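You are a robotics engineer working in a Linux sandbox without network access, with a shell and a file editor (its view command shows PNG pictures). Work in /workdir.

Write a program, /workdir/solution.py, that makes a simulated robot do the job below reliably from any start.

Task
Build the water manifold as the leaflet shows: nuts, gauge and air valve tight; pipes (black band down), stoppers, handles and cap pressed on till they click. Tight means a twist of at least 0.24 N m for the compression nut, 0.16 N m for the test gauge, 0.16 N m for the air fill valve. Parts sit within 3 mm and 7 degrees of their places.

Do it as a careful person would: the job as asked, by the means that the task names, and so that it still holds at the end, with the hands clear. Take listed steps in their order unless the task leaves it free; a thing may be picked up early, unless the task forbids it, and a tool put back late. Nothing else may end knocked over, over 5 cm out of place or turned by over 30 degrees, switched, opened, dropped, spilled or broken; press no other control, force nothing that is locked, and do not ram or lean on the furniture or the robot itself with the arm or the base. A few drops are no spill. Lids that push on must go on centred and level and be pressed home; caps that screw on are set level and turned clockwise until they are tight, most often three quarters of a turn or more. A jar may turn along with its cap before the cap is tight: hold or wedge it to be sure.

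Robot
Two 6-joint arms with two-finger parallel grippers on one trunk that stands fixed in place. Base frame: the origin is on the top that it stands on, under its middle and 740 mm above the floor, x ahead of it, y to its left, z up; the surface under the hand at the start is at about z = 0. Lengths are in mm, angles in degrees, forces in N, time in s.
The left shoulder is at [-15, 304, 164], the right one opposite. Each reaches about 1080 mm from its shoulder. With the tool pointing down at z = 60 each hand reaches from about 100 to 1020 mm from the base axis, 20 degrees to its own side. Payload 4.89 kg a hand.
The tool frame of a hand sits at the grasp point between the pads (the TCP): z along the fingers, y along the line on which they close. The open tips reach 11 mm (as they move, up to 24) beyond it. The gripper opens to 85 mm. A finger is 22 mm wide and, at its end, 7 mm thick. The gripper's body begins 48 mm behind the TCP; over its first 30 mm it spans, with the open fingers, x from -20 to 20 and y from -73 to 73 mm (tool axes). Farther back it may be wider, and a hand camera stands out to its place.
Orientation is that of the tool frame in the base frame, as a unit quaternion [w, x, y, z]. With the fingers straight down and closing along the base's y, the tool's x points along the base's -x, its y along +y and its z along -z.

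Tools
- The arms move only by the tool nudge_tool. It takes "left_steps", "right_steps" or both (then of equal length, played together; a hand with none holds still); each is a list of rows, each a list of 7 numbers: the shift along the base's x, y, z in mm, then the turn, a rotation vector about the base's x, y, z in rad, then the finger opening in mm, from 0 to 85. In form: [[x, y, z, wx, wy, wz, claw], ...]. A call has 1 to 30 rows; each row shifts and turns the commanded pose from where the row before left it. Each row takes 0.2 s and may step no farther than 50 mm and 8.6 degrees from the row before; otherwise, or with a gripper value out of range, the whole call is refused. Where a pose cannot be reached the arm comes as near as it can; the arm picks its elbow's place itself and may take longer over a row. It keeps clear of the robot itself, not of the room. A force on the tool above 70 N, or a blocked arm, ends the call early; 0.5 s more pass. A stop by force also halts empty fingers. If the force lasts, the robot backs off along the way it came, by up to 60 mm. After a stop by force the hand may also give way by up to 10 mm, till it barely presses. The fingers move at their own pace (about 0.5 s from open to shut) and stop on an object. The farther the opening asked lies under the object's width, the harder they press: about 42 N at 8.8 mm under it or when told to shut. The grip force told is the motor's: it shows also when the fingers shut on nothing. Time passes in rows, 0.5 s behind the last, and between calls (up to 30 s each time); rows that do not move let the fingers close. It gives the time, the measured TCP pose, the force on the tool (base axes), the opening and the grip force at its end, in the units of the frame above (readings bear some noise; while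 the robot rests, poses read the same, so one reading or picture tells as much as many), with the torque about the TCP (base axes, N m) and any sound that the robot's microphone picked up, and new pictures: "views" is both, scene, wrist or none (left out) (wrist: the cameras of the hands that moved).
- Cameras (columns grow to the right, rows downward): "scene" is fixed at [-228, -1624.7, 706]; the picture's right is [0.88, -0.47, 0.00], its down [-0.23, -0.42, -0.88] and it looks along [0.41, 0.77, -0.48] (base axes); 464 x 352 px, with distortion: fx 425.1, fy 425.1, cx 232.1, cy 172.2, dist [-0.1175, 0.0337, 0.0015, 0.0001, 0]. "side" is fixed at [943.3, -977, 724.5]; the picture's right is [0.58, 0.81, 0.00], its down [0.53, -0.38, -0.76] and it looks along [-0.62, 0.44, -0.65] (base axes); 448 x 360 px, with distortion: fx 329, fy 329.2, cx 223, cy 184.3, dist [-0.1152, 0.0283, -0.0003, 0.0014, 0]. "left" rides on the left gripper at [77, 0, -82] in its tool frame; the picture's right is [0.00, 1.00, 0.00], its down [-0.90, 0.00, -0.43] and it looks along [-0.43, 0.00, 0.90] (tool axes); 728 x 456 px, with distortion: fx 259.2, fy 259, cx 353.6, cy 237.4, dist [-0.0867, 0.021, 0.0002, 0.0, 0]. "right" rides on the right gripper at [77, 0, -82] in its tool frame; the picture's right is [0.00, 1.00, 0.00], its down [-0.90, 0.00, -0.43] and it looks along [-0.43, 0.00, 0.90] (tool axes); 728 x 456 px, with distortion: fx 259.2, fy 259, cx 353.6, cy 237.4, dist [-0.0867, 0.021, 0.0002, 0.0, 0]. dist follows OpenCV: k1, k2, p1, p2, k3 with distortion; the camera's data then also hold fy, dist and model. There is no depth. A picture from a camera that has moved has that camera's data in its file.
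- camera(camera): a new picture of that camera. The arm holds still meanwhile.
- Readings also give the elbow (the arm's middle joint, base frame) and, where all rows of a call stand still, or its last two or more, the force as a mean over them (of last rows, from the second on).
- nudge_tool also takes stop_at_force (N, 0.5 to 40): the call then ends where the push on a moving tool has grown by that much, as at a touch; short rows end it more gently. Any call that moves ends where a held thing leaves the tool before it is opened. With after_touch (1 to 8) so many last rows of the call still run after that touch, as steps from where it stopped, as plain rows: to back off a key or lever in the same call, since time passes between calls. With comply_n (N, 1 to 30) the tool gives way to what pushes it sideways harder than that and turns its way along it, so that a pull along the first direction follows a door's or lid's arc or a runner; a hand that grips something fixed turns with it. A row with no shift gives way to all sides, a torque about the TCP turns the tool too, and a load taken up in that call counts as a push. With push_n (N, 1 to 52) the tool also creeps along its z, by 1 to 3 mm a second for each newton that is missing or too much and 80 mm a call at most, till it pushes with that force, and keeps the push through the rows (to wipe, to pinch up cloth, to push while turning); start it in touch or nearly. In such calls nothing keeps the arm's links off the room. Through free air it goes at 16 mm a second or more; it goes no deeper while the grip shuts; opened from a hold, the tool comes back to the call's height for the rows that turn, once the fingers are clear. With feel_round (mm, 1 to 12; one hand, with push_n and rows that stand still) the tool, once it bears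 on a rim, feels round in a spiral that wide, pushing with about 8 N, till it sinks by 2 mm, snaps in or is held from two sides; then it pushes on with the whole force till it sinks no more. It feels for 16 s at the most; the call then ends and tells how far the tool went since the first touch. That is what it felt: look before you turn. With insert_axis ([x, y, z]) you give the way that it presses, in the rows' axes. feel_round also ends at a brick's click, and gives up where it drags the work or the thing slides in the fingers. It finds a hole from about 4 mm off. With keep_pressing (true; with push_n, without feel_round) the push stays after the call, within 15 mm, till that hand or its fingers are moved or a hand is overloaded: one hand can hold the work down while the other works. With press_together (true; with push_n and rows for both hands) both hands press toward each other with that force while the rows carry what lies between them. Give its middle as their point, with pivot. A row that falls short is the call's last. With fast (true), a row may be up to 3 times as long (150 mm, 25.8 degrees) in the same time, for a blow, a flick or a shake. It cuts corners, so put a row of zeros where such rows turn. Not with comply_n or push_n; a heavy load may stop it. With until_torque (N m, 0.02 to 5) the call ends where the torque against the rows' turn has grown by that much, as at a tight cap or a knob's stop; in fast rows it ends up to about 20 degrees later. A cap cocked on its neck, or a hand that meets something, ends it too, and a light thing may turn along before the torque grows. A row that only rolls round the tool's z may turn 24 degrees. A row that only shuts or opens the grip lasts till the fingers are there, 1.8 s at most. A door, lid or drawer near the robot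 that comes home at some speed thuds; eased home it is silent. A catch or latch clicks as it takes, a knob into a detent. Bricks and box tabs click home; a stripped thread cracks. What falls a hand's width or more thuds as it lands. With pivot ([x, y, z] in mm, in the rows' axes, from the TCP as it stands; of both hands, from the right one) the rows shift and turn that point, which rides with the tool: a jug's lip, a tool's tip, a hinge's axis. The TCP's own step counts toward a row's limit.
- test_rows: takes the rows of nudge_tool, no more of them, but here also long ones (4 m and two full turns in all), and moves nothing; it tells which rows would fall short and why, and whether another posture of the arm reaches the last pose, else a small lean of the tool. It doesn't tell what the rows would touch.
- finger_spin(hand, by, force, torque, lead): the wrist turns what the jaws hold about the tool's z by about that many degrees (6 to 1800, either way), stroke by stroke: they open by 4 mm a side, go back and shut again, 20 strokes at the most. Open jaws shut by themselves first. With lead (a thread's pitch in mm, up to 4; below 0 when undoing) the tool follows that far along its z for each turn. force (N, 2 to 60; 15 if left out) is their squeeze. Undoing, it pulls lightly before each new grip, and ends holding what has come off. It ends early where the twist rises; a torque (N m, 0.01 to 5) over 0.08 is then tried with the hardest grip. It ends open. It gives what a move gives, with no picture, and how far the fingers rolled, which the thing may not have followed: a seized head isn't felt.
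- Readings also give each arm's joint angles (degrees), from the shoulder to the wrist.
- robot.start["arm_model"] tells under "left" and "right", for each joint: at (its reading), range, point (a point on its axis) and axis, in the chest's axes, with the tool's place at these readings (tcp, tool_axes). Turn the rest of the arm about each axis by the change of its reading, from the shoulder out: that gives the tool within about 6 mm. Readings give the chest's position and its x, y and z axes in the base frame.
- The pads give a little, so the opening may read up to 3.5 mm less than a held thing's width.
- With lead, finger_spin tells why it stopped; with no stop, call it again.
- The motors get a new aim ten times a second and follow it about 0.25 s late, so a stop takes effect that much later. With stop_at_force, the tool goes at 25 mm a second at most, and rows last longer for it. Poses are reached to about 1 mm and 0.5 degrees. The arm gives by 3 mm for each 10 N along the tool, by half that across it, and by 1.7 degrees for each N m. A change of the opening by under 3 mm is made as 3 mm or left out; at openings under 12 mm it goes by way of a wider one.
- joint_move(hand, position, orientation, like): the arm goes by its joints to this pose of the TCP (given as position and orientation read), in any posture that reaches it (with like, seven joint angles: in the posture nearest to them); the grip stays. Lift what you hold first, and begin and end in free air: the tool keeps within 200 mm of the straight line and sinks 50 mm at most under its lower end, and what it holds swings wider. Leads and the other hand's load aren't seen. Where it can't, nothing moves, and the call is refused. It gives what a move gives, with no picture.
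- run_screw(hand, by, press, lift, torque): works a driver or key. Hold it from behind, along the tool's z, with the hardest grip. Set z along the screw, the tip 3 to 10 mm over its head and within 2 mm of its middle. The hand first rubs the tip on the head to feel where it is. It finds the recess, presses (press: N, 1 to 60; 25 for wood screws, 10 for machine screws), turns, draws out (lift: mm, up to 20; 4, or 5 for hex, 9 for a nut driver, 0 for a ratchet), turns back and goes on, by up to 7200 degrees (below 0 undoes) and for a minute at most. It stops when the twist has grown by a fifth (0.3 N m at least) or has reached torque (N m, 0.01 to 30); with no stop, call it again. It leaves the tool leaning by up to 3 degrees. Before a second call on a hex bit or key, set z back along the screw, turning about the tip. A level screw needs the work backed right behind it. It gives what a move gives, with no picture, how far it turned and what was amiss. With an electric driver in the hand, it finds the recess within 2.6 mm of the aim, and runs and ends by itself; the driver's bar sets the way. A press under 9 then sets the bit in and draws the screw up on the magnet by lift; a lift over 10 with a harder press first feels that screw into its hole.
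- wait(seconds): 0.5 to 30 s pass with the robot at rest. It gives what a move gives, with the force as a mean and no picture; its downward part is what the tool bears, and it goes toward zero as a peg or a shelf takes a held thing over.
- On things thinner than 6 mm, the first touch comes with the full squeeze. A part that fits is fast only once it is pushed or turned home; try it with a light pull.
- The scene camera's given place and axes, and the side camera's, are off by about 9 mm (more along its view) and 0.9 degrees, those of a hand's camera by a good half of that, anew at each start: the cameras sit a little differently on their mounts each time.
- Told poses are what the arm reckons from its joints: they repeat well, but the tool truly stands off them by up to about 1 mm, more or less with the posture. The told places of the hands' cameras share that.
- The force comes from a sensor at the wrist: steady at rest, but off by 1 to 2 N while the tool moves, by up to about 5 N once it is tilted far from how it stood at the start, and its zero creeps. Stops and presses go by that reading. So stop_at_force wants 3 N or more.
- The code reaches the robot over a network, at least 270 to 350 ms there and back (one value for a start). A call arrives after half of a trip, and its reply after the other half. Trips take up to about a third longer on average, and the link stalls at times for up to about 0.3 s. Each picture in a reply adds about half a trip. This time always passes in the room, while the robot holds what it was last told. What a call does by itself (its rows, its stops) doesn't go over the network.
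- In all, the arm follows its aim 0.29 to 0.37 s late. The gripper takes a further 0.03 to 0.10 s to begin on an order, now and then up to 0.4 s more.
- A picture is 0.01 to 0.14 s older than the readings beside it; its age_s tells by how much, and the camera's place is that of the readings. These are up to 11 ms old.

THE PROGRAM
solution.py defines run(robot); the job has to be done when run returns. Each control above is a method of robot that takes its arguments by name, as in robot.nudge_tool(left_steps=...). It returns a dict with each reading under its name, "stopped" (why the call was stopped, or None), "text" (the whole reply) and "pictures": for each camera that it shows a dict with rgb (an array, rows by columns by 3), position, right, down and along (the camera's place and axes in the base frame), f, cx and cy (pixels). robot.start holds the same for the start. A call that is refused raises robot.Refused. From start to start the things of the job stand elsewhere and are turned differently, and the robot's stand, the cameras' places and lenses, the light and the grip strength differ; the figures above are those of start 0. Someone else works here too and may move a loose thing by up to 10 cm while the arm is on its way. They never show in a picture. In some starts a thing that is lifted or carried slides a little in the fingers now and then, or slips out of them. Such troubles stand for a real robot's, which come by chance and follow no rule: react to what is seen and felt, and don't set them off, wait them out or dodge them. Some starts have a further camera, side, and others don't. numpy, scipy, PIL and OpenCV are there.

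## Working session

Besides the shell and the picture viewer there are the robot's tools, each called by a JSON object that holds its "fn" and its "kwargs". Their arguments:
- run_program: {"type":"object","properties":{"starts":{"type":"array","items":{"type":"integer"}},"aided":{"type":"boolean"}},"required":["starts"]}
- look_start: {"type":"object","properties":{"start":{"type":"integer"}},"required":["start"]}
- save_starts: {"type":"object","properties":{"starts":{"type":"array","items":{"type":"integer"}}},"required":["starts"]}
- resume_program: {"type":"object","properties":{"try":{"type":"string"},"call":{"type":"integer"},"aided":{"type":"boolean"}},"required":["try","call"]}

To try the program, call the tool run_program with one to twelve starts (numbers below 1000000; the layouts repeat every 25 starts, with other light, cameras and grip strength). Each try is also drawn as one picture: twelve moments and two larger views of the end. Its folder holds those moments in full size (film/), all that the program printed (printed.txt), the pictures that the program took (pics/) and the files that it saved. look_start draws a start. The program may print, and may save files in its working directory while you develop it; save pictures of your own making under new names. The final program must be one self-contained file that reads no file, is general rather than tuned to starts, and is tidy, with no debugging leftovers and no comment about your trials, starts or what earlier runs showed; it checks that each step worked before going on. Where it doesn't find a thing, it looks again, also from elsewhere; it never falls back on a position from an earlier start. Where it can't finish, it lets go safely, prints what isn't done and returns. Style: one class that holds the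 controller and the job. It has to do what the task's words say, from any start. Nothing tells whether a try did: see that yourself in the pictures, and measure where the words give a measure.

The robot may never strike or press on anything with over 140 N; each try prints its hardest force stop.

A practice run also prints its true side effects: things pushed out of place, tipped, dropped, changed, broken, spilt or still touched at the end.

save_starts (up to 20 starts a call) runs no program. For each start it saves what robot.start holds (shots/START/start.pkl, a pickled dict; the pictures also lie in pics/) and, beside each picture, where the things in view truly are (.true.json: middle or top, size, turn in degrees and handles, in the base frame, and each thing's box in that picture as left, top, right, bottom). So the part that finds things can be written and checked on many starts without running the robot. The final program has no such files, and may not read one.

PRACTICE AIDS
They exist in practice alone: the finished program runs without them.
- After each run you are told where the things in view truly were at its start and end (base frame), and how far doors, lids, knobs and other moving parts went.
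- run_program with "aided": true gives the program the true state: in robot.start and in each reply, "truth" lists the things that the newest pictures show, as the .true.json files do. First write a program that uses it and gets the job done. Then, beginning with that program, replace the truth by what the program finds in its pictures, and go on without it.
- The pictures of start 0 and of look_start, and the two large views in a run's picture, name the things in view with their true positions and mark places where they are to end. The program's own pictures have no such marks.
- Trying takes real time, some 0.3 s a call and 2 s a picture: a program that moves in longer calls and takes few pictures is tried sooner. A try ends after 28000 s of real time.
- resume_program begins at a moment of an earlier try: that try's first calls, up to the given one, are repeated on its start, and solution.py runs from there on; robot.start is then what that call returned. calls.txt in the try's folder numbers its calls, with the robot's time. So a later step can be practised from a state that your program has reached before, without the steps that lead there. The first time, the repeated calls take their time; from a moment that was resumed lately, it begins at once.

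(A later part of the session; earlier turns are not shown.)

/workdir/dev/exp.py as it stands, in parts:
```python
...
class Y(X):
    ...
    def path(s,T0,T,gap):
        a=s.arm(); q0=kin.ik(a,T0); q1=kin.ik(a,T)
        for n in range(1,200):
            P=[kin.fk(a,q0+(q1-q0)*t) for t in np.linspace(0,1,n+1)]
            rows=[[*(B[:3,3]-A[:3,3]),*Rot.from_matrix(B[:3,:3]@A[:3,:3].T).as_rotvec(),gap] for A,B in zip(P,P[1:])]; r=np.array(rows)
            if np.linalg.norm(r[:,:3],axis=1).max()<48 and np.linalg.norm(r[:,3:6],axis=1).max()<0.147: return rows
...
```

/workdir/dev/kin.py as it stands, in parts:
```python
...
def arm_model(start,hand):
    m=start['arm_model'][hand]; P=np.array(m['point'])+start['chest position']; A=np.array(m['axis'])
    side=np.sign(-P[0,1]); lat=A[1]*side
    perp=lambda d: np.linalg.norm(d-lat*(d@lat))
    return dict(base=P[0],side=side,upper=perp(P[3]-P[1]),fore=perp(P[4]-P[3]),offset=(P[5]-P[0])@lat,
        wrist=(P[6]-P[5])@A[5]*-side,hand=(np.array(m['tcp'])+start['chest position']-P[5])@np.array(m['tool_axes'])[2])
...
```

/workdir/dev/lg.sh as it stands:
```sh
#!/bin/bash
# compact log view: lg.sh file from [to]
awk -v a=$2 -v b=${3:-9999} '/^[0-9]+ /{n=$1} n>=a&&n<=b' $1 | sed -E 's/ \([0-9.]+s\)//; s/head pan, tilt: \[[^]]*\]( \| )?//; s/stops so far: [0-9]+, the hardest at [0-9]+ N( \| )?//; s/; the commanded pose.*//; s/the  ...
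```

View /workdir/tmp/a.png

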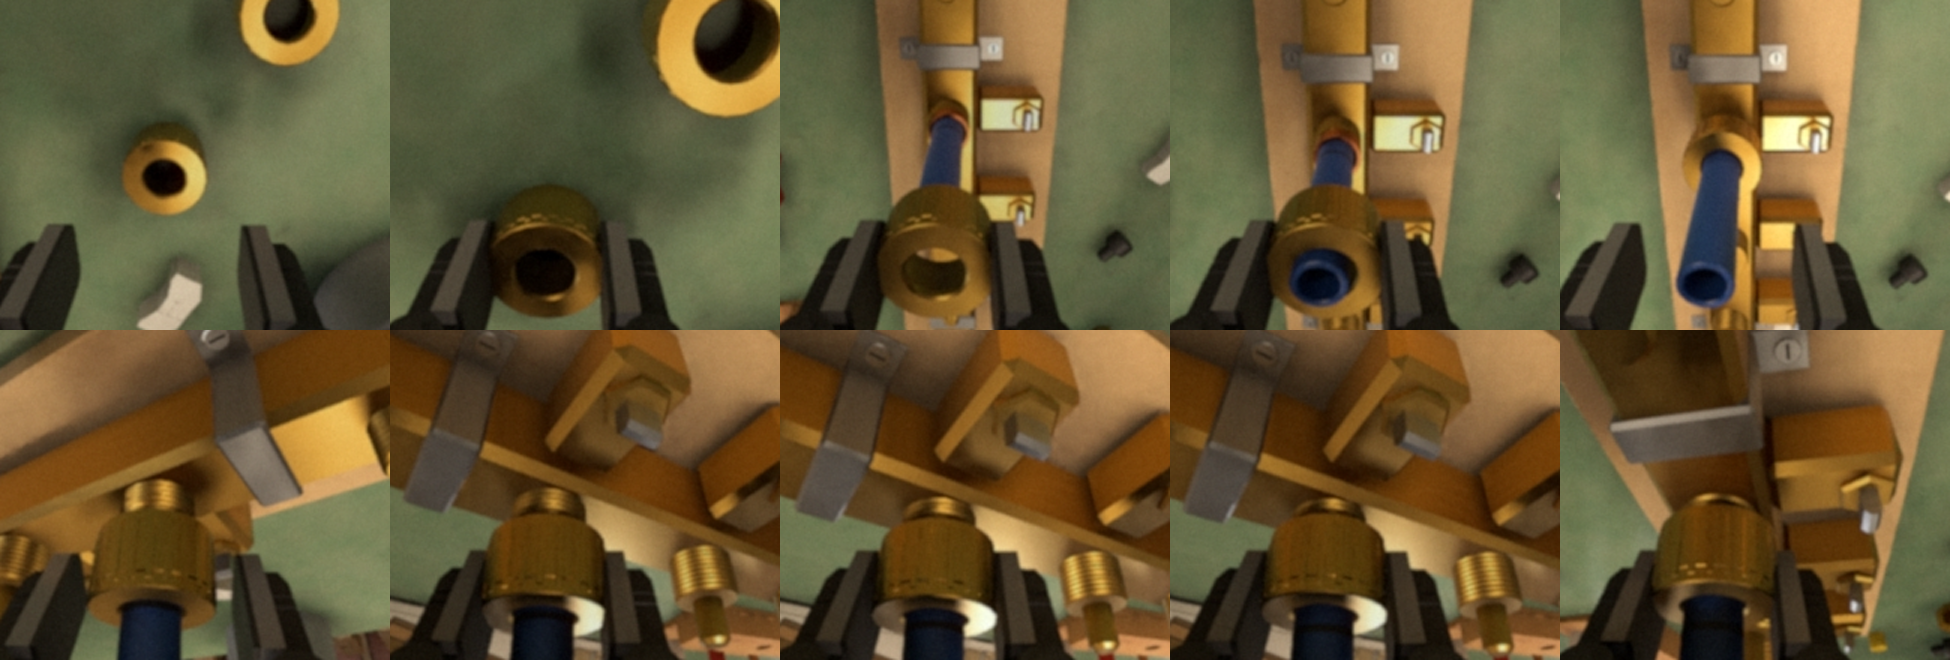

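```bash
cd /workdir; dev/lg.sh runs/008_start51/log.txt 28 82 | grep -v "^   M"; echo; dev/lg.sh runs/008_start176/log.txt 11 | grep -v "^   M" | awk 'NR<22 || NR>48'
```

```text
28  44.8 [290.5,10.1,210.1] F [0.2,0.3,-0.7] T [-0.04,0.03,-0.01] g 30.4 0.1 
29 travel 47.4 [420.4,-244.2,209.7] F [-0.1,0.7,0] T [-0.09,0.01,0] g 34.4 0 
30  49.1 [419.6,-243.8,81] F [0.1,-0.2,0.3] T [0.04,0.01,0.01] g 34.4 0 
   locate ring [ 0.18 -0.76  0.95] 0.83
32  51 [420.3,-244.8,26.2] F [0.1,-0.1,0] T [0.02,0.01,0.01] g 34.4 0 
33 grip 52.4 [420.2,-244.8,26.5] F [-0.9,0.3,3.1] T [-0.06,-0.03,0.01] g 20.4 57.9 
   held [ 0.   0.  26.5]
35  54.9 [420.1,-244.9,224.4] F [0.1,-0.3,-0.4] T [0.05,0.02,-0.01] g 20.4 57.1 
36 travel 57.3 [290,10.3,224.7] F [-0.1,0.4,-0.2] T [-0.04,-0.01,0] g 20.4 57.5 
37  58.5 [290.8,8.8,189] F [-0.3,0,0.3] T [0,-0.02,0.01] g 20.4 57.6 
38  59.8 [290.1,10.4,189.1] F [0.3,-0.1,-0.1] T [0.02,0.04,0] g 20.4 57.4 
39  61 [289.9,9.4,189] F [0.1,0.3,0.1] T [-0.03,0.02,0.01] g 20.4 57.8 
41 down 66.5 [290.5,9.6,112.6] F [0.2,0.2,0.4] T [-0.03,0.04,0.01] g 20.4 57.8 
43 grip 68.4 [290.4,9.6,112.6] F [0.2,0.1,0.1] T [-0.02,0.05,0.01] g 30.4 0 
45  70.5 [290.1,9.5,202.8] F [0.4,0.1,-0.2] T [-0.02,0.06,0] g 30.4 0 
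46  71.8 [290.2,9.4,210] F [0.3,0.1,-0.5] T [-0.02,0.06,-0.01] g 30.4 0 
47 travel 73.8 [129.7,-91.1,209.4] F [0.6,0.5,-0.1] T [-0.06,0.11,0] g 48.3 0 
48  75.3 [130.1,-90.8,88.9] F [0.3,0.2,-0.1] T [-0.02,0.05,0] g 48.3 0 
   locate nut [0.52 0.03 2.56] 0.75
50  77.5 [130,-91.2,33.2] F [0,0.5,-0.1] T [-0.07,0.01,0.01] g 48.3 0.2 
51 grip 79.6 [130,-91.1,33.4] F [0.3,0.1,2.9] T [-0.01,0.08,-0.01] g 31.5 73 
   held [ 0.1  0.  33.4]
53  82.2 [129.6,-91.7,223.6] F [0.2,0.2,-1.2] T [-0.03,0.04,-0.01] g 31.5 73.9 
54 travel 84.2 [291.3,10.4,225.7] F [-0.7,0.2,-1] T [-0.02,-0.1,0] g 31.5 73.1 
55  85.4 [289.3,9,194.9] F [0.5,0.1,-0.7] T [-0.02,0.07,0.02] g 31.5 73.4 
56  86.6 [289.9,10,194.8] F [0.2,-0.1,-0.9] T [0.01,0.04,0.01] g 31.5 73.1 
57  87.8 [290.7,9.5,195.1] F [0.2,-0.1,-1.1] T [0.02,0.03,0.01] g 31.5 72.7 
58  89.1 [289.8,10.2,195] F [-0.1,-0.1,-0.8] T [0.02,0,0.01] g 31.5 73.3 
60 down 94.8 [289.9,10.3,113.1] F [0.2,0.4,-0.6] T [-0.05,0.04,0.01] g 31.5 73.3 
62 grip 96.7 [289.9,10.2,113.1] F [0.3,-0.1,0] T [0.02,0.06,0.01] g 44.3 0.1 
64  98.8 [289.5,9.8,203] F [-0.2,-0.1,-0.7] T [0.01,-0.02,-0.01] g 44.7 0.1 
65  100 [289.6,9.7,230.2] F [0.1,-0.4,0] T [0.06,0.02,-0.01] g 44.7 0 
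66 travel 106.8 [257.9,-27.9,230.9] F [-0.9,1.8,1.5] T [-0.24,0.03,-0.2] g 44.3 0 
67  108.4 [257.8,-29,119.4] F [-0.3,1.4,2.1] T [-0.27,0.13,-0.09] g 44.3 0.1 
68  111.6 [283.7,0.6,86.8] F [-1.2,1.2,2] T [-0.27,0.04,-0.16] g 44.3 0.1 
70 grip 113.7 [282.8,0.8,87.8] F [-4,2.6,2.3] T [-0.26,0.08,-0.11] g 32.3 28.2 
71 turn 114.9 [282.8,0.8,87.8] F [-7.1,4.6,1.8] T [-0.22,-0.04,-0.11] g 32.3 28.3 right hand out of reach,approached as far as the arm can: row 1 (row 1: joint 6 at its end (1 is at the shoulder); short by 3 mm and 8 degrees)
   turned -0.3
73 grip 117.3 [282.8,0.8,87.7] F [-1.1,1.1,1.8] T [-0.23,0.04,-0.15] g 44.1 0.1 
74  118.5 [284.7,-0.3,86.8] F [-1.2,1.3,2] T [-0.27,0.04,-0.17] g 44.1 0.2 
75 grip 120 [282.9,0.7,87.1] F [-6.1,4.6,1.9] T [-0.14,0.19,-0.1] g 32.3 28.6 
76 turn 121.2 [282.9,0.7,87.1] F [-6.5,4.5,1.9] T [-0.12,0.21,-0.12] g 32.3 28 right hand out of reach,approached as far as the arm can: row 1 (row 1: joint 6 at its end (1 is at the shoulder); short by 3 mm and 8 degrees)
   turned -0.1
78 grip 123.6 [282.9,0.7,87] F [-1,1.6,2] T [-0.29,0.07,-0.18] g 43.7 0.1 
79  124.8 [284.6,-0.4,87.1] F [-0.9,1.2,2] T [-0.24,0.07,-0.14] g 43.7 0 
80 grip 126.4 [283,0.6,87.2] F [-5.7,4.6,2.5] T [-0.19,0.26,-0.11] g 32.3 29 
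81 turn 127.7 [282.7,0.1,87.2] F [-7.9,8.3,5.6] T [-0.16,0.32,-0.17] g 31.9 27.1 right hand out of reach,approached as far as the arm can: row 1 (row 1: joint 6 at its end (1 is at the shoulder); short by 2 mm and 8 degrees)
   turned 0.4

11  16.9 [295.2,-25.2,209.8] F [0,-0.1,0] T [0,0.01,-0.01] g 85 0.1 
12 travel 21.9 [357.7,-413.4,209.5] F [0.2,0.7,0.2] T [-0.12,0.03,0.01] g 75.3 0.1 
13  23.2 [357.8,-414.1,128.4] F [-0.3,0,0.5] T [-0.02,-0.05,0.01] g 75.3 0 
   locate gauge [-0.95  0.49 -0.58] 0.75
15  24.9 [357.1,-412.4,48.5] F [-0.2,-0.5,0.4] T [0.06,-0.05,0] g 75.3 0.1 
16 grip 26.9 [357.1,-412.3,48.8] F [-1.5,-0.4,4.1] T [0.1,-0.05,0] g 50.7 70.1 
   held [ 0.2  0.  48.8]
18  29 [357.1,-412.7,199.2] F [0.4,0.5,-2] T [-0.09,0.08,0] g 50.7 70.2 
19 travel 31.5 [288.8,-125.2,200.4] F [0,-0.3,-1] T [0.04,0,0.02] g 50.7 70.1 
20  32.8 [289.5,-125.2,114.3] F [0.2,0.5,-0.6] T [-0.1,0.02,0.02] g 50.7 70.1 
21  34 [288.4,-125.2,114.5] F [0,0.4,-1] T [-0.07,0,0.01] g 50.7 70.7 
22  35.1 [289.5,-124.5,114.5] F [0.4,0.3,-0.5] T [-0.05,0.06,0] g 50.7 70.1 
23  36.2 [288.6,-125.3,114.1] F [0.9,-0.6,-0.9] T [0.06,0.11,0.01] g 50.7 70.5 
25 feel 41.5 [288.2,-125.7,107.7] F [0.8,0.8,0.3] T [-0.02,-0.02,0] g 50.7 70.4 went: [-0.2,-0.3,0] | stopped in row 1: it sank and bears again,or is held from two sides
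27 grip 43.2 [288.2,-125.7,107.7] F [0,0,0.9] T [-0.02,0,0] g 62.4 0.1 
29  45 [288.2,-125.7,167.5] F [-0.1,0.3,-0.2] T [-0.06,-0.03,0] g 62.4 0.2 
31  46.7 [287.9,-125.8,230.3] F [-0.1,0.5,0] T [-0.08,0,0] g 62.4 0 
32 travel 49.2 [289,-125.1,229.7] F [0.2,-0.1,0.7] T [0,0.02,0.02] g 62.4 0.1 
33  50.5 [288.2,-124.7,158.2] F [0,-0.4,0.7] T [0.06,0.02,0] g 62.4 0.1 
34  53.6 [289.8,-125,107.6] F [0.4,-0.1,0.8] T [0,0.05,-0.01] g 62.4 0 
36 grip 55.4 [289.2,-124.8,107.7] F [-3.7,0,1] T [-0.02,-0.03,0.01] g 50.3 18.7 
64 grip 110 [288.3,-125.3,105.8] F [0.1,0.8,-0.1] T [-0.14,0.01,-0.01] g 62.4 0 
65  113.9 [289.4,-122.4,106] F [-0.1,0.3,0.3] T [-0.08,0,0] g 62.4 0.1 
66 grip 115.2 [288.6,-122,105.9] F [-1.3,1.2,0.5] T [0.06,0.15,-0.01] g 50.7 12.1 
67 turn 117.7 [288.6,-125.5,105.3] F [1.8,-11.2,0] T [-0.16,0.04,0.05] g 50.7 12.3 
   turned 119.9
69 grip 119.8 [288.6,-125.6,105.3] F [0.5,-0.2,0.2] T [0.02,0.07,0] g 62.4 0.1 
70  123.8 [289.2,-122.6,106.4] F [-0.3,0.6,-0.1] T [-0.11,-0.05,0] g 62.4 0 
71 grip 125.1 [288.5,-122.2,106.6] F [-1.9,2,0.7] T [-0.04,0.07,0] g 50.7 13.3 
72 turn 127.6 [288.5,-125.5,106] F [-0.3,-7.7,2.7] T [-0.25,-0.03,0.04] g 50.7 13.1 
   turned 120.3
74 grip 129.8 [288.4,-125.6,106] F [0.1,0.9,0.6] T [-0.15,0,0] g 62 0 
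75  133.8 [288.9,-122.6,104.7] F [-0.3,-0.4,0.4] T [0.02,-0.05,0.01] g 62 0 
76 grip 135.1 [288.3,-122.4,104.7] F [-0.9,3,0.9] T [0.1,0.11,0.01] g 49.9 19.2 
77 turn 137.7 [287.7,-124.6,104.5] F [-0.7,2.9,0.9] T [-0.11,0.07,-0.26] g 49.9 18.6 stopped in row 8: the torque grew by the amount asked
   turned 109.6
79 more 139.2 [287.7,-124.6,104.6] F [0.2,0.5,0.7] T [-0.06,0.02,-0.04] g 49.9 67.5 stopped in row 2: the torque grew by the amount asked
81 more 140.8 [287.7,-124.6,104.6] F [0.3,0.2,0.2] T [-0.01,0.05,-0.28] g 49.9 67.4 stopped in row 3: the torque grew by the amount asked
83 more 142.5 [287.7,-124.6,104.6] F [0.6,0.2,0.1] T [-0.03,0.1,-0.23] g 49.9 67.4 stopped in row 3: the torque grew by the amount asked
```

```bash
cd /workdir; dev/lg.sh runs/008_start1/log.txt 11 | grep -v "^   M"; echo; dev/lg.sh runs/008_start101/log.txt 11 | grep -v "^   M"; echo;  dev/lg.sh runs/008_start126/log.txt 11 | grep -v "^   M"
```

```text
11  17.3 [293.9,-26,209.6] F [0.1,0.4,-0.4] T [-0.05,0.02,0] g 85.3 0.1 
12 travel 19.8 [425.8,11.3,209.7] F [1,1,-0.6] T [-0.13,0.03,-0.14] g 56.2 0.2 
13  21.6 [424.6,11.6,75.1] F [2,1.3,0.5] T [-0.11,0.25,-0.16] g 56.2 0 
   locate handle [0.23 0.23 0.04] 0.49
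15  23.5 [425.7,11.4,21.5] F [1.2,0.9,6.7] T [-0.29,0.23,-0.25] g 56.5 1.3 
16 grip 25.8 [425.1,11.4,23.4] F [-1,1.8,9.9] T [-0.24,0.05,-0.29] g 42.1 73.5 
   held [ 2.6  0.  25.9]
18  28.2 [425.3,10.6,169.1] F [1.3,1.5,-0.2] T [-0.14,0.12,-0.2] g 42.1 73.3 
19 travel 32.2 [400.1,-86.1,169.8] F [-0.1,-0.4,-0.3] T [0.07,-0.05,-0.06] g 42.1 73.4 
20  34.1 [399.7,-86.1,25.2] F [-0.1,0,0.2] T [-0.01,-0.05,-0.05] g 42.1 73.4 
22  36.3 [399.7,-86.2,23.6] F [0.5,0,1.1] T [-0.07,0.03,0.01] g 42.1 73.1 stopped in row 4: the force on the tool changed by as much as was asked
23 grip 37.7 [399.6,-86.2,23.5] F [0.2,-0.1,0.1] T [0,-0.01,-0.01] g 54.4 0.1 
24  39.1 [399.8,-86.2,83.5] F [-0.2,0.2,0.1] T [-0.02,-0.06,-0.09] g 54.4 0 
26  40.8 [399.6,-86.1,100.2] F [0.2,0.7,-0.5] T [-0.02,-0.02,-0.04] g 54.4 0.1 
27 travel 43 [399.9,-69.8,99.8] F [0.3,0.4,-0.9] T [-0.04,0.05,0.01] g 54.4 0.1 
28  44.3 [399.5,-69.7,83.2] F [0.1,0.2,-0.4] T [-0.04,0,0.02] g 54.4 0.1 
   locate handle [ 2.   -0.57  0.15] 0.65
30  50.2 [401.8,-69.8,27.6] F [-0.3,0.2,0] T [-0.03,-0.07,0.03] g 54.4 0 
31 grip 52.3 [401.9,-69.8,27.7] F [-0.7,0.2,0] T [-0.03,-0.12,0.02] g 42.1 73.5 
   held [-0.6  0.  27.7]
33  54.7 [402,-69.6,171.4] F [0.9,0.3,-0.6] T [-0.05,0.12,0] g 42.1 73.3 
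34 travel 57.9 [244.1,74.9,169.4] F [-0.1,-0.2,-0.1] T [0.04,-0.01,0.02] g 42.1 73.6 
35  59.4 [244.7,73.4,89.4] F [0,0.5,-0.2] T [-0.07,0.01,0.02] g 42.1 72.9 
36  60.5 [244.3,75.2,89.4] F [0,0.5,-0.3] T [-0.06,-0.01,0] g 42.1 73 
37  61.7 [244.8,73.7,89.1] F [-0.2,1,-0.2] T [-0.14,-0.04,-0.01] g 42.1 73.1 
38  62.9 [243.9,74.2,89.2] F [-0.1,0.8,0.1] T [-0.11,-0.02,-0.01] g 42.1 72.9 
40 feel 72.2 [244.7,75.1,77.9] F [0.8,0.5,1.4] T [-0.08,0,0.02] g 42.1 73.4 went: [0.4,0.1,-1.1] | heard: snap | stopped in row 1: it sank and bears again,or is held from two sides
42 grip 74.1 [244.7,75.1,77.8] F [0.2,0.5,-0.3] T [-0.07,0.04,0] g 52.6 0.1 
43  75.5 [244.8,75.2,137.9] F [0.1,0.4,-1] T [-0.06,-0.01,-0.01] g 52.6 0 
45 travel 79.2 [244.5,74,150] F [0.3,0.3,-0.3] T [-0.03,0.03,0.01] g 52.6 0 
46  81.1 [244.7,74.3,115.5] F [0.1,0.5,0] T [-0.08,0.02,0.04] g 0 59.5 
47  82.3 [244.8,74.3,92.9] F [-0.2,0.2,-0.3] T [-0.03,-0.04,0.01] g 0 59.2 
48 push 84.9 [245,74.7,90.7] F [-8,-12.1,50.4] T [-0.4,0.22,-0.03] g 0 64 
50  86.9 [244.9,74.4,120.7] F [0.1,0.2,-1.2] T [-0.04,0,0] g 0 58.9 

11  17.5 [294.7,-25.5,210.1] F [0.5,-0.1,-0.3] T [0.01,0.08,-0.01] g 85.2 0.1 
12 travel 20 [425,10.8,210.1] F [-1.9,1,1.6] T [-0.1,-0.05,-0.08] g 55.9 0.1 
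13  21.8 [424.9,10.9,74.6] F [-1.8,1.7,1.8] T [-0.16,0,-0.12] g 55.9 0 
   locate handle [ 1.3   1.43 -0.25] 0.6
15  23.7 [426.8,13.6,22.4] F [-2.1,0.1,11.2] T [-0.07,0.02,-0.14] g 56.4 1.2 
16 grip 25.5 [425.9,14,24.5] F [-5.7,-1.7,14.5] T [0,-0.1,-0.07] g 42 54.7 
   held [ 2.1  0.  27. ]
18  27.9 [426.5,13.5,169.4] F [-1.6,1.2,1.5] T [-0.11,-0.02,-0.09] g 42 55 
19 travel 33.2 [228.3,76.8,170.3] F [-1.9,1.1,1.7] T [-0.09,-0.03,-0.09] g 42 55.6 
20  34.6 [228.3,76.7,82.5] F [-1.9,1.4,2] T [-0.13,0.01,-0.09] g 42 54.7 
22 feel 39.9 [228.3,75.7,70.3] F [-1.3,0.7,3.7] T [-0.09,0.13,-0.04] g 42 54.6 right hand out of reach,approached as far as the arm can: row 1 (row 1: the arm would meet the robot's body; short by 0 mm and 0 degrees) | went: [-0.1
24 grip 41.9 [228.3,75.7,70.3] F [-1.9,1.1,1.8] T [-0.11,-0.01,-0.08] g 52.3 0 
25  43.4 [228.3,75.2,129.8] F [-2,0.9,1.7] T [-0.1,-0.03,-0.08] g 52.8 0.1 
27 travel 47.8 [245.6,77,150.3] F [0.5,-0.4,-0.4] T [0.04,0.05,-0.02] g 52.3 0.1 
28  49 [246,76.3,115.5] F [0.2,-0.2,0.3] T [0.02,0.04,0] g 0 43.9 
29  50.2 [246.1,76.5,93.4] F [0.4,0.3,-0.2] T [-0.06,0.06,0.01] g 0 43.7 
30 push 52.9 [246.3,76.8,91.4] F [-6.7,-14.1,50.9] T [0.09,0.27,-0.03] g 0 45.8 
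32  54.8 [246.2,76.9,121.1] F [0.7,-0.5,0.1] T [0.06,0.1,-0.02] g 0 44.4 

11  19.5 [393.4,-372,288.4] F [-0.4,-0.2,0.1] T [0.06,-0.06,0] g 85.1 0 right hand out of reach,approached as far as the arm can: row 10 (row 10: joint 6 at its end (1 is at the shoulder); short by 31 mm and 0 degrees)
12 travel 22.1 [400.9,200.8,299.9] F [0.1,0.2,0.1] T [-0.02,0.03,0] g 85.1 0 
13  24.6 [298.7,-40.2,174.8] F [-1.5,-0.2,-0.2] T [0.03,-0.14,0] g 85.1 0.1 
15  26.7 [269,60.5,137.6] F [-0.5,-0.3,-0.1] T [0.04,-0.07,0] g 85.1 0 
17  30.4 [275.2,-12.9,165.5] F [-0.8,0.3,0.3] T [-0.05,-0.1,-0.01] g 85.1 0 
19  33.2 [288.9,-19,148.9] F [-0.4,-0.3,-0.2] T [0.03,-0.06,0.01] g 85.1 0 left hand out of reach,approached as far as the arm can: row 6 (row 6: joint 6 at its end (1 is at the shoulder); short by 3 mm and 6 degrees)
calib [ 2.7678e+02  9.6700e+00 -9.0200e+01 -1.2200e+00  5.6300e+00 -8.0100e+00
 -8.4000e-01  4.0000e-02  2.0000e-02] 0.60630697
az 127.19999999999997
21  35.5 [287.5,-19.6,209.7] F [-0.3,-0.9,-0.3] T [0.12,-0.04,0] g 85.1 0 
22 travel 37.7 [148.8,180.1,209.5] F [-0.2,-0.7,0.1] T [0.12,-0.03,0.01] g 40.3 0.1 
23  39.4 [148.5,179.2,81.9] F [-0.8,-0.5,1.1] T [0.08,-0.1,0.01] g 40.3 0 
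   locate valve [-0.52  0.2  -2.73] 0.73
25  41.4 [147.7,180.1,26.7] F [-0.6,-0.5,0.7] T [0.07,-0.09,0.02] g 40.3 0 
26 grip 42.8 [147.8,180,26.9] F [-1.3,-0.2,0] T [0.04,-0.15,0.01] g 26.9 57.5 
   held [ 9.2  0.  15.1]
28  45.2 [148.1,180.4,200] F [-0.2,-0.5,-1] T [0.08,-0.03,-0.01] g 26.9 57.7 
29 travel 52.3 [351.8,123.5,211.6] F [-0.7,0.2,-0.2] T [-0.05,-0.09,0.02] g 26.2 57.9 
30 travel 54.7 [405,120,200.3] F [-0.7,-0.2,-0.5] T [0.01,-0.11,0] g 26.2 58 
31  56.6 [404.9,119.6,49.5] F [-1.3,-0.3,4.1] T [0.04,-0.05,0.02] g 26.2 57.6 stopped in row 4: the force on the tool passed its limit at 70 N (the readings are from after the stop)
32  57.9 [404.7,119.8,49.7] F [-1.2,-0.2,4.6] T [0.13,-0.01,0.02] g 26.2 57.7 
34  59.9 [404.7,119.8,49.8] F [0.1,-0.7,1.4] T [0.08,-0.02,0.01] g 26.2 57.9 stopped in row 3: the force on the tool changed by as much as was asked
35 grip 61.2 [404.7,119.8,49.7] F [-0.5,-0.1,0.1] T [0.02,-0.08,0.02] g 36.5 0.1 
36  62.7 [405.1,119.9,109.6] F [-0.2,0.2,-0.5] T [-0.02,-0.03,-0.01] g 36.5 0 
```

```bash
cd /workdir; sed -n 3,5p runs/008_start151/log.txt | cut -c1-400; python3 - <<'E'
import pickle,sys,re,numpy as np
sys.path.insert(0,'/workdir/dev'); import kin
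s=pickle.load(open('shots/1/start.pkl','rb')); a=kin.arm_model(s,'right')
O=pickle.load(open('runs/008_start151/probe.pkl','rb'))
for r,lean,daz,side,T,t in O:
    m=re.findall(r'row (\d+): ([^;]*); short by ([\d.]+)',t)
    if side==1 or m: print(r,lean,daz,side,np.round(np.degrees(kin.ik(a,T))).astype(int),m[:1] if m else t[:12])
E
```

```text
105 30 -30 1 [-24. -28. 159. 103. 101. -20.] 0.9 right hand would fall short: row 8, 9 (row 8: the arm would meet the robot's body; short by 30.0 mm and 4.0 degrees; no clear posture reaches the last pose from here) ['stopped', 'text', 'right hand would fall short', 'pictures']
105 30 -30 -1 [-24. -28. 159. 103. 101. 160.] 1.1 right hand would fall short: row 8, 9 (row 8: the arm would meet the robot's body; short by 33.0 mm and 21.0 degrees; no clear posture reaches the last pose from here) 
105 30 0 1 [ -6. -25. 159. 109. 107. -31.] 0.9 right hand would fall short: row 8, 9 (row 8: the arm would meet the robot's body; short by 15.0 mm and 2.0 degrees; no clear posture reaches the last pose from here; it does with the tool turned by [-13.0, 5.0, 5.0] degrees about the base axes) 
105 30 -30 1 [-24 -28 159 103 101 -20] [('8', "the arm would meet the robot's body", '30.0')]
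105 30 -30 -1 [-24 -28 159 103 101 160] [('8', "the arm would meet the robot's body", '33.0')]
105 30 0 1 [ -6 -25 159 109 107 -31] [('8', "the arm would meet the robot's body", '15.0')]
105 30 0 -1 [ -6 -25 159 109 107 149] [('8', "the arm would meet the robot's body", '14.0')]
105 45 -60 1 [-42 -12 156 100  98  -8] [('7', "the arm would meet the robot's body", '3.0')]
105 45 -30 1 [-19  -6 152 103 102 -13] [('8', "the arm would meet the robot's body", '20.0')]
105 45 0 1 [  1  -4 151 106 109 -20] [('9', "the arm would meet the robot's body", '167.0')]
105 45 30 1 [ 19  -5 154 111 117 -30] [('9', "the arm would meet the robot's body", '178.0')]
105 45 60 1 [ 36  -9 159 119 124 -43] [('8', "the arm would meet the robot's body", '15.0')]
125 30 -60 1 [-39 -30 160  99  94  -7] [('8', "the arm would meet the robot's body", '25.0')]
125 30 -30 1 [-20 -22 157 106  99 -16] [('8', "the arm would meet the robot's body", '13.0')]
125 30 -30 -1 [-20 -22 157 106  99 164] [('8', "the arm would meet the robot's body", '15.0')]
125 30 0 1 [ -3 -19 156 111 105 -28] [('9', "the arm would meet the robot's body", '170.0')]
125 30 0 -1 [ -3 -19 156 111 105 152] [('9', "the arm would meet the robot's body", '171.0')]
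125 30 30 1 [ 11 -20 159 117 112 -44] [('9', "the arm would meet the robot's body", '120.0')]
125 30 30 -1 [ 11 -20 159 117 112 136] [('9', "the arm would meet the robot's body", '123.0')]
125 45 -60 1 [-37  -8 154 100  94  -4] [('8', "the arm would meet the robot's body", '19.0')]
125 45 -30 1 [-16  -3 149 103 100 -10] [('9', "the arm would meet the robot's body", '178.0')]
125 45 0 1 [  3  -1 148 105 108 -19] every row is
125 45 30 1 [ 20  -2 151 111 116 -30] every row is
125 45 60 1 [ 35  -5 157 121 125 -44] [('9', "the arm would meet the robot's body", '73.0')]
150 30 -60 1 [-32 -23 157 104  91  -1] [('9', "the arm would meet the robot's body", '176.0')]
150 30 -30 1 [-15 -16 154 109  97 -12] every row is
150 30 0 1 [  0 -13 153 113 104 -25] every row is
150 30 30 1 [ 13 -14 155 119 111 -42] every row is
150 45 -90 1 [-57 -15 158  98  87   3] [('7', "the arm would meet the robot's body", '8.0')]
150 45 -60 1 [-32  -4 150 101  91  -1] [('9', "the arm would meet the robot's body", '171.0')]
150 45 -30 1 [-12   1 146 102  98  -8] every row is
150 45 0 1 [  5   3 145 105 106 -17] every row is
150 45 30 1 [ 21   2 147 111 116 -29] every row is
150 45 60 1 [ 34  -2 154 122 125 -44] every row is
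180 15 -30 1 [-13 -27 158 117  93 -11] [('9', "the arm would meet the robot's body", '72.0')]
180 15 0 1 [ -4 -24 158 121  98 -32] every row is
180 15 30 1 [  3 -25 159 126 102 -55] every row is
180 15 30 -1 [  3 -25 159 126 102 125] [('9', "the arm would meet the robot's body", '4.0')]
180 30 -90 1 [-44 -30 160 101  82  15] [('8', "the arm would meet the robot's body", '22.0')]
180 30 -90 -1 [ -44  -30  160  101   82 -165] [('8', "the arm would meet the robot's body", '25.0')]
180 30 -60 1 [-26 -16 154 108  87   5] [('9', "the arm would meet the robot's body", '54.0')]
180 30 -30 1 [-10 -10 150 110  95  -8] every row is
180 30 0 1 [  3  -7 149 114 102 -23] every row is
180 30 30 1 [ 15  -8 151 121 110 -40] every row is
180 30 60 1 [ 24 -11 157 132 117 -62] every row is
180 45 -90 1 [-48 -11 155 101  81   9] [('8', "the arm would meet the robot's body", '21.0')]
180 45 -60 1 [-27   0 147 102  87   3] every row is
180 45 -30 1 [ -9   5 141 101  95  -5] every row is
180 45 0 1 [  7   6 140 103 105 -16] every row is
180 45 30 1 [ 21   5 143 110 115 -28] every row is
180 45 60 1 [ 34   2 150 122 125 -45] every row is
220 15 -90 1 [-24 -30 160 118  81  36] [('9', "the arm would meet the robot's body", '10.0')]
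220 15 -90 -1 [ -24  -30  160  118   81 -144] [('9', "the arm would meet the robot's body", '10.0')]
220 15 -60 1 [-15 -21 156 121  86  16] every row is
220 15 -30 1 [ -7 -16 153 122  91  -5] every row is
220 15 0 1 [  1 -14 153 125  97 -27] every row is
220 15 30 1 [  7 -14 154 131 102 -51] every row is
220 15 60 1 [ 11 -16 158 138 105 -78] every row is
220 30 -90 1 [-34 -19 156 110  77  25] [('9', "the arm would meet the robot's body", '177.0')]
220 30 -90 -1 [ -34  -19  156  110   77 -155] [('9', "the arm would meet the robot's body", '177.0')]
220 30 -60 1 [-19  -8 149 111  84  11] every row is
220 30 -30 1 [ -6  -3 144 111  92  -4] every row is
220 30 0 1 [  6  -1 143 114 101 -20] every row is
220 30 30 1 [ 16  -2 145 121 110 -38] every row is
220 30 60 1 [ 24  -4 152 133 117 -61] every row is
220 45 -90 1 [-39  -5 151 104  74  16] [('8', "the arm would meet the robot's body", '4.0')]
220 45 -60 1 [-21   5 142 102  83   7] every row is
220 45 -30 1 [ -5  10 135 100  93  -3] every row is
220 45 0 1 [  9  11 134 102 104 -14] every row is
220 45 30 1 [ 22  10 137 108 115 -28] every row is
220 45 60 1 [ 33   7 145 122 126 -46] every row is
220 45 90 1 [ 41   6 157 151 134 -73] every row is
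260 0 0 1 [ -2 -18 158 140  90 -31] every row is
260 0 90 1 [  -2  -18  158  140   90 -121] every row is
260 15 -90 1 [-16 -17 156 128  79  45] every row is
260 15 -60 1 [ -9 -12 151 125  84  22] every row is
260 15 -30 1 [ -2  -8 148 125  90  -1] every row is
260 15 0 1 [  4  -6 147 127  96 -23] every row is
260 15 30 1 [ 10  -6 149 132 101 -48] every row is
260 15 60 1 [ 13  -8 153 141 105 -75] every row is
260 15 90 1 [  13  -11  158  151  104 -106] every row is
260 30 -90 1 [-25 -10 152 116  73  32] every row is
260 30 -60 1 [-13  -2 144 113  81  16] every row is
260 30 -30 1 [ -2   3 138 111  90  -1] every row is
260 30 0 1 [  9   5 137 113 100 -18] every row is
260 30 30 1 [ 18   4 140 120 109 -37] every row is
260 30 60 1 [ 25   1 146 133 117 -60] every row is
260 30 90 1 [ 28  -1 156 156 120 -91] every row is
260 45 -90 1 [-32   1 147 107  69  22] every row is
260 45 -60 1 [-16   9 136 101  79  11] every row is
260 45 -30 1 [ -2  14 129  98  90   0] every row is
260 45 0 1 [ 11  16 127  99 102 -13] every row is
260 45 30 1 [ 23  14 131 106 114 -27] every row is
260 45 60 1 [ 33  11 139 121 126 -46] every row is
260 45 90 1 [ 39  10 153 152 134 -75] every row is
```

```bash
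cd /workdir; python3 - <<'E'
import cv2,numpy as np,glob,os
ims=[]
for s in range(25):
    for k in('scene','side'):
        f=f'shots/{s}/pics/000_{k}.png'
        if os.path.exists(f) and k=='scene':
            im=cv2.resize(cv2.imread(f),(400,304)); cv2.putText(im,str(s),(4,20),0,.7,(0,255,255),2); ims.append(im)
cv2.imwrite('tmp/a.png',np.vstack([np.hstack(ims[i:i+5]) for i in range(0,25,5)]))
E
```

```text
(no output)
```

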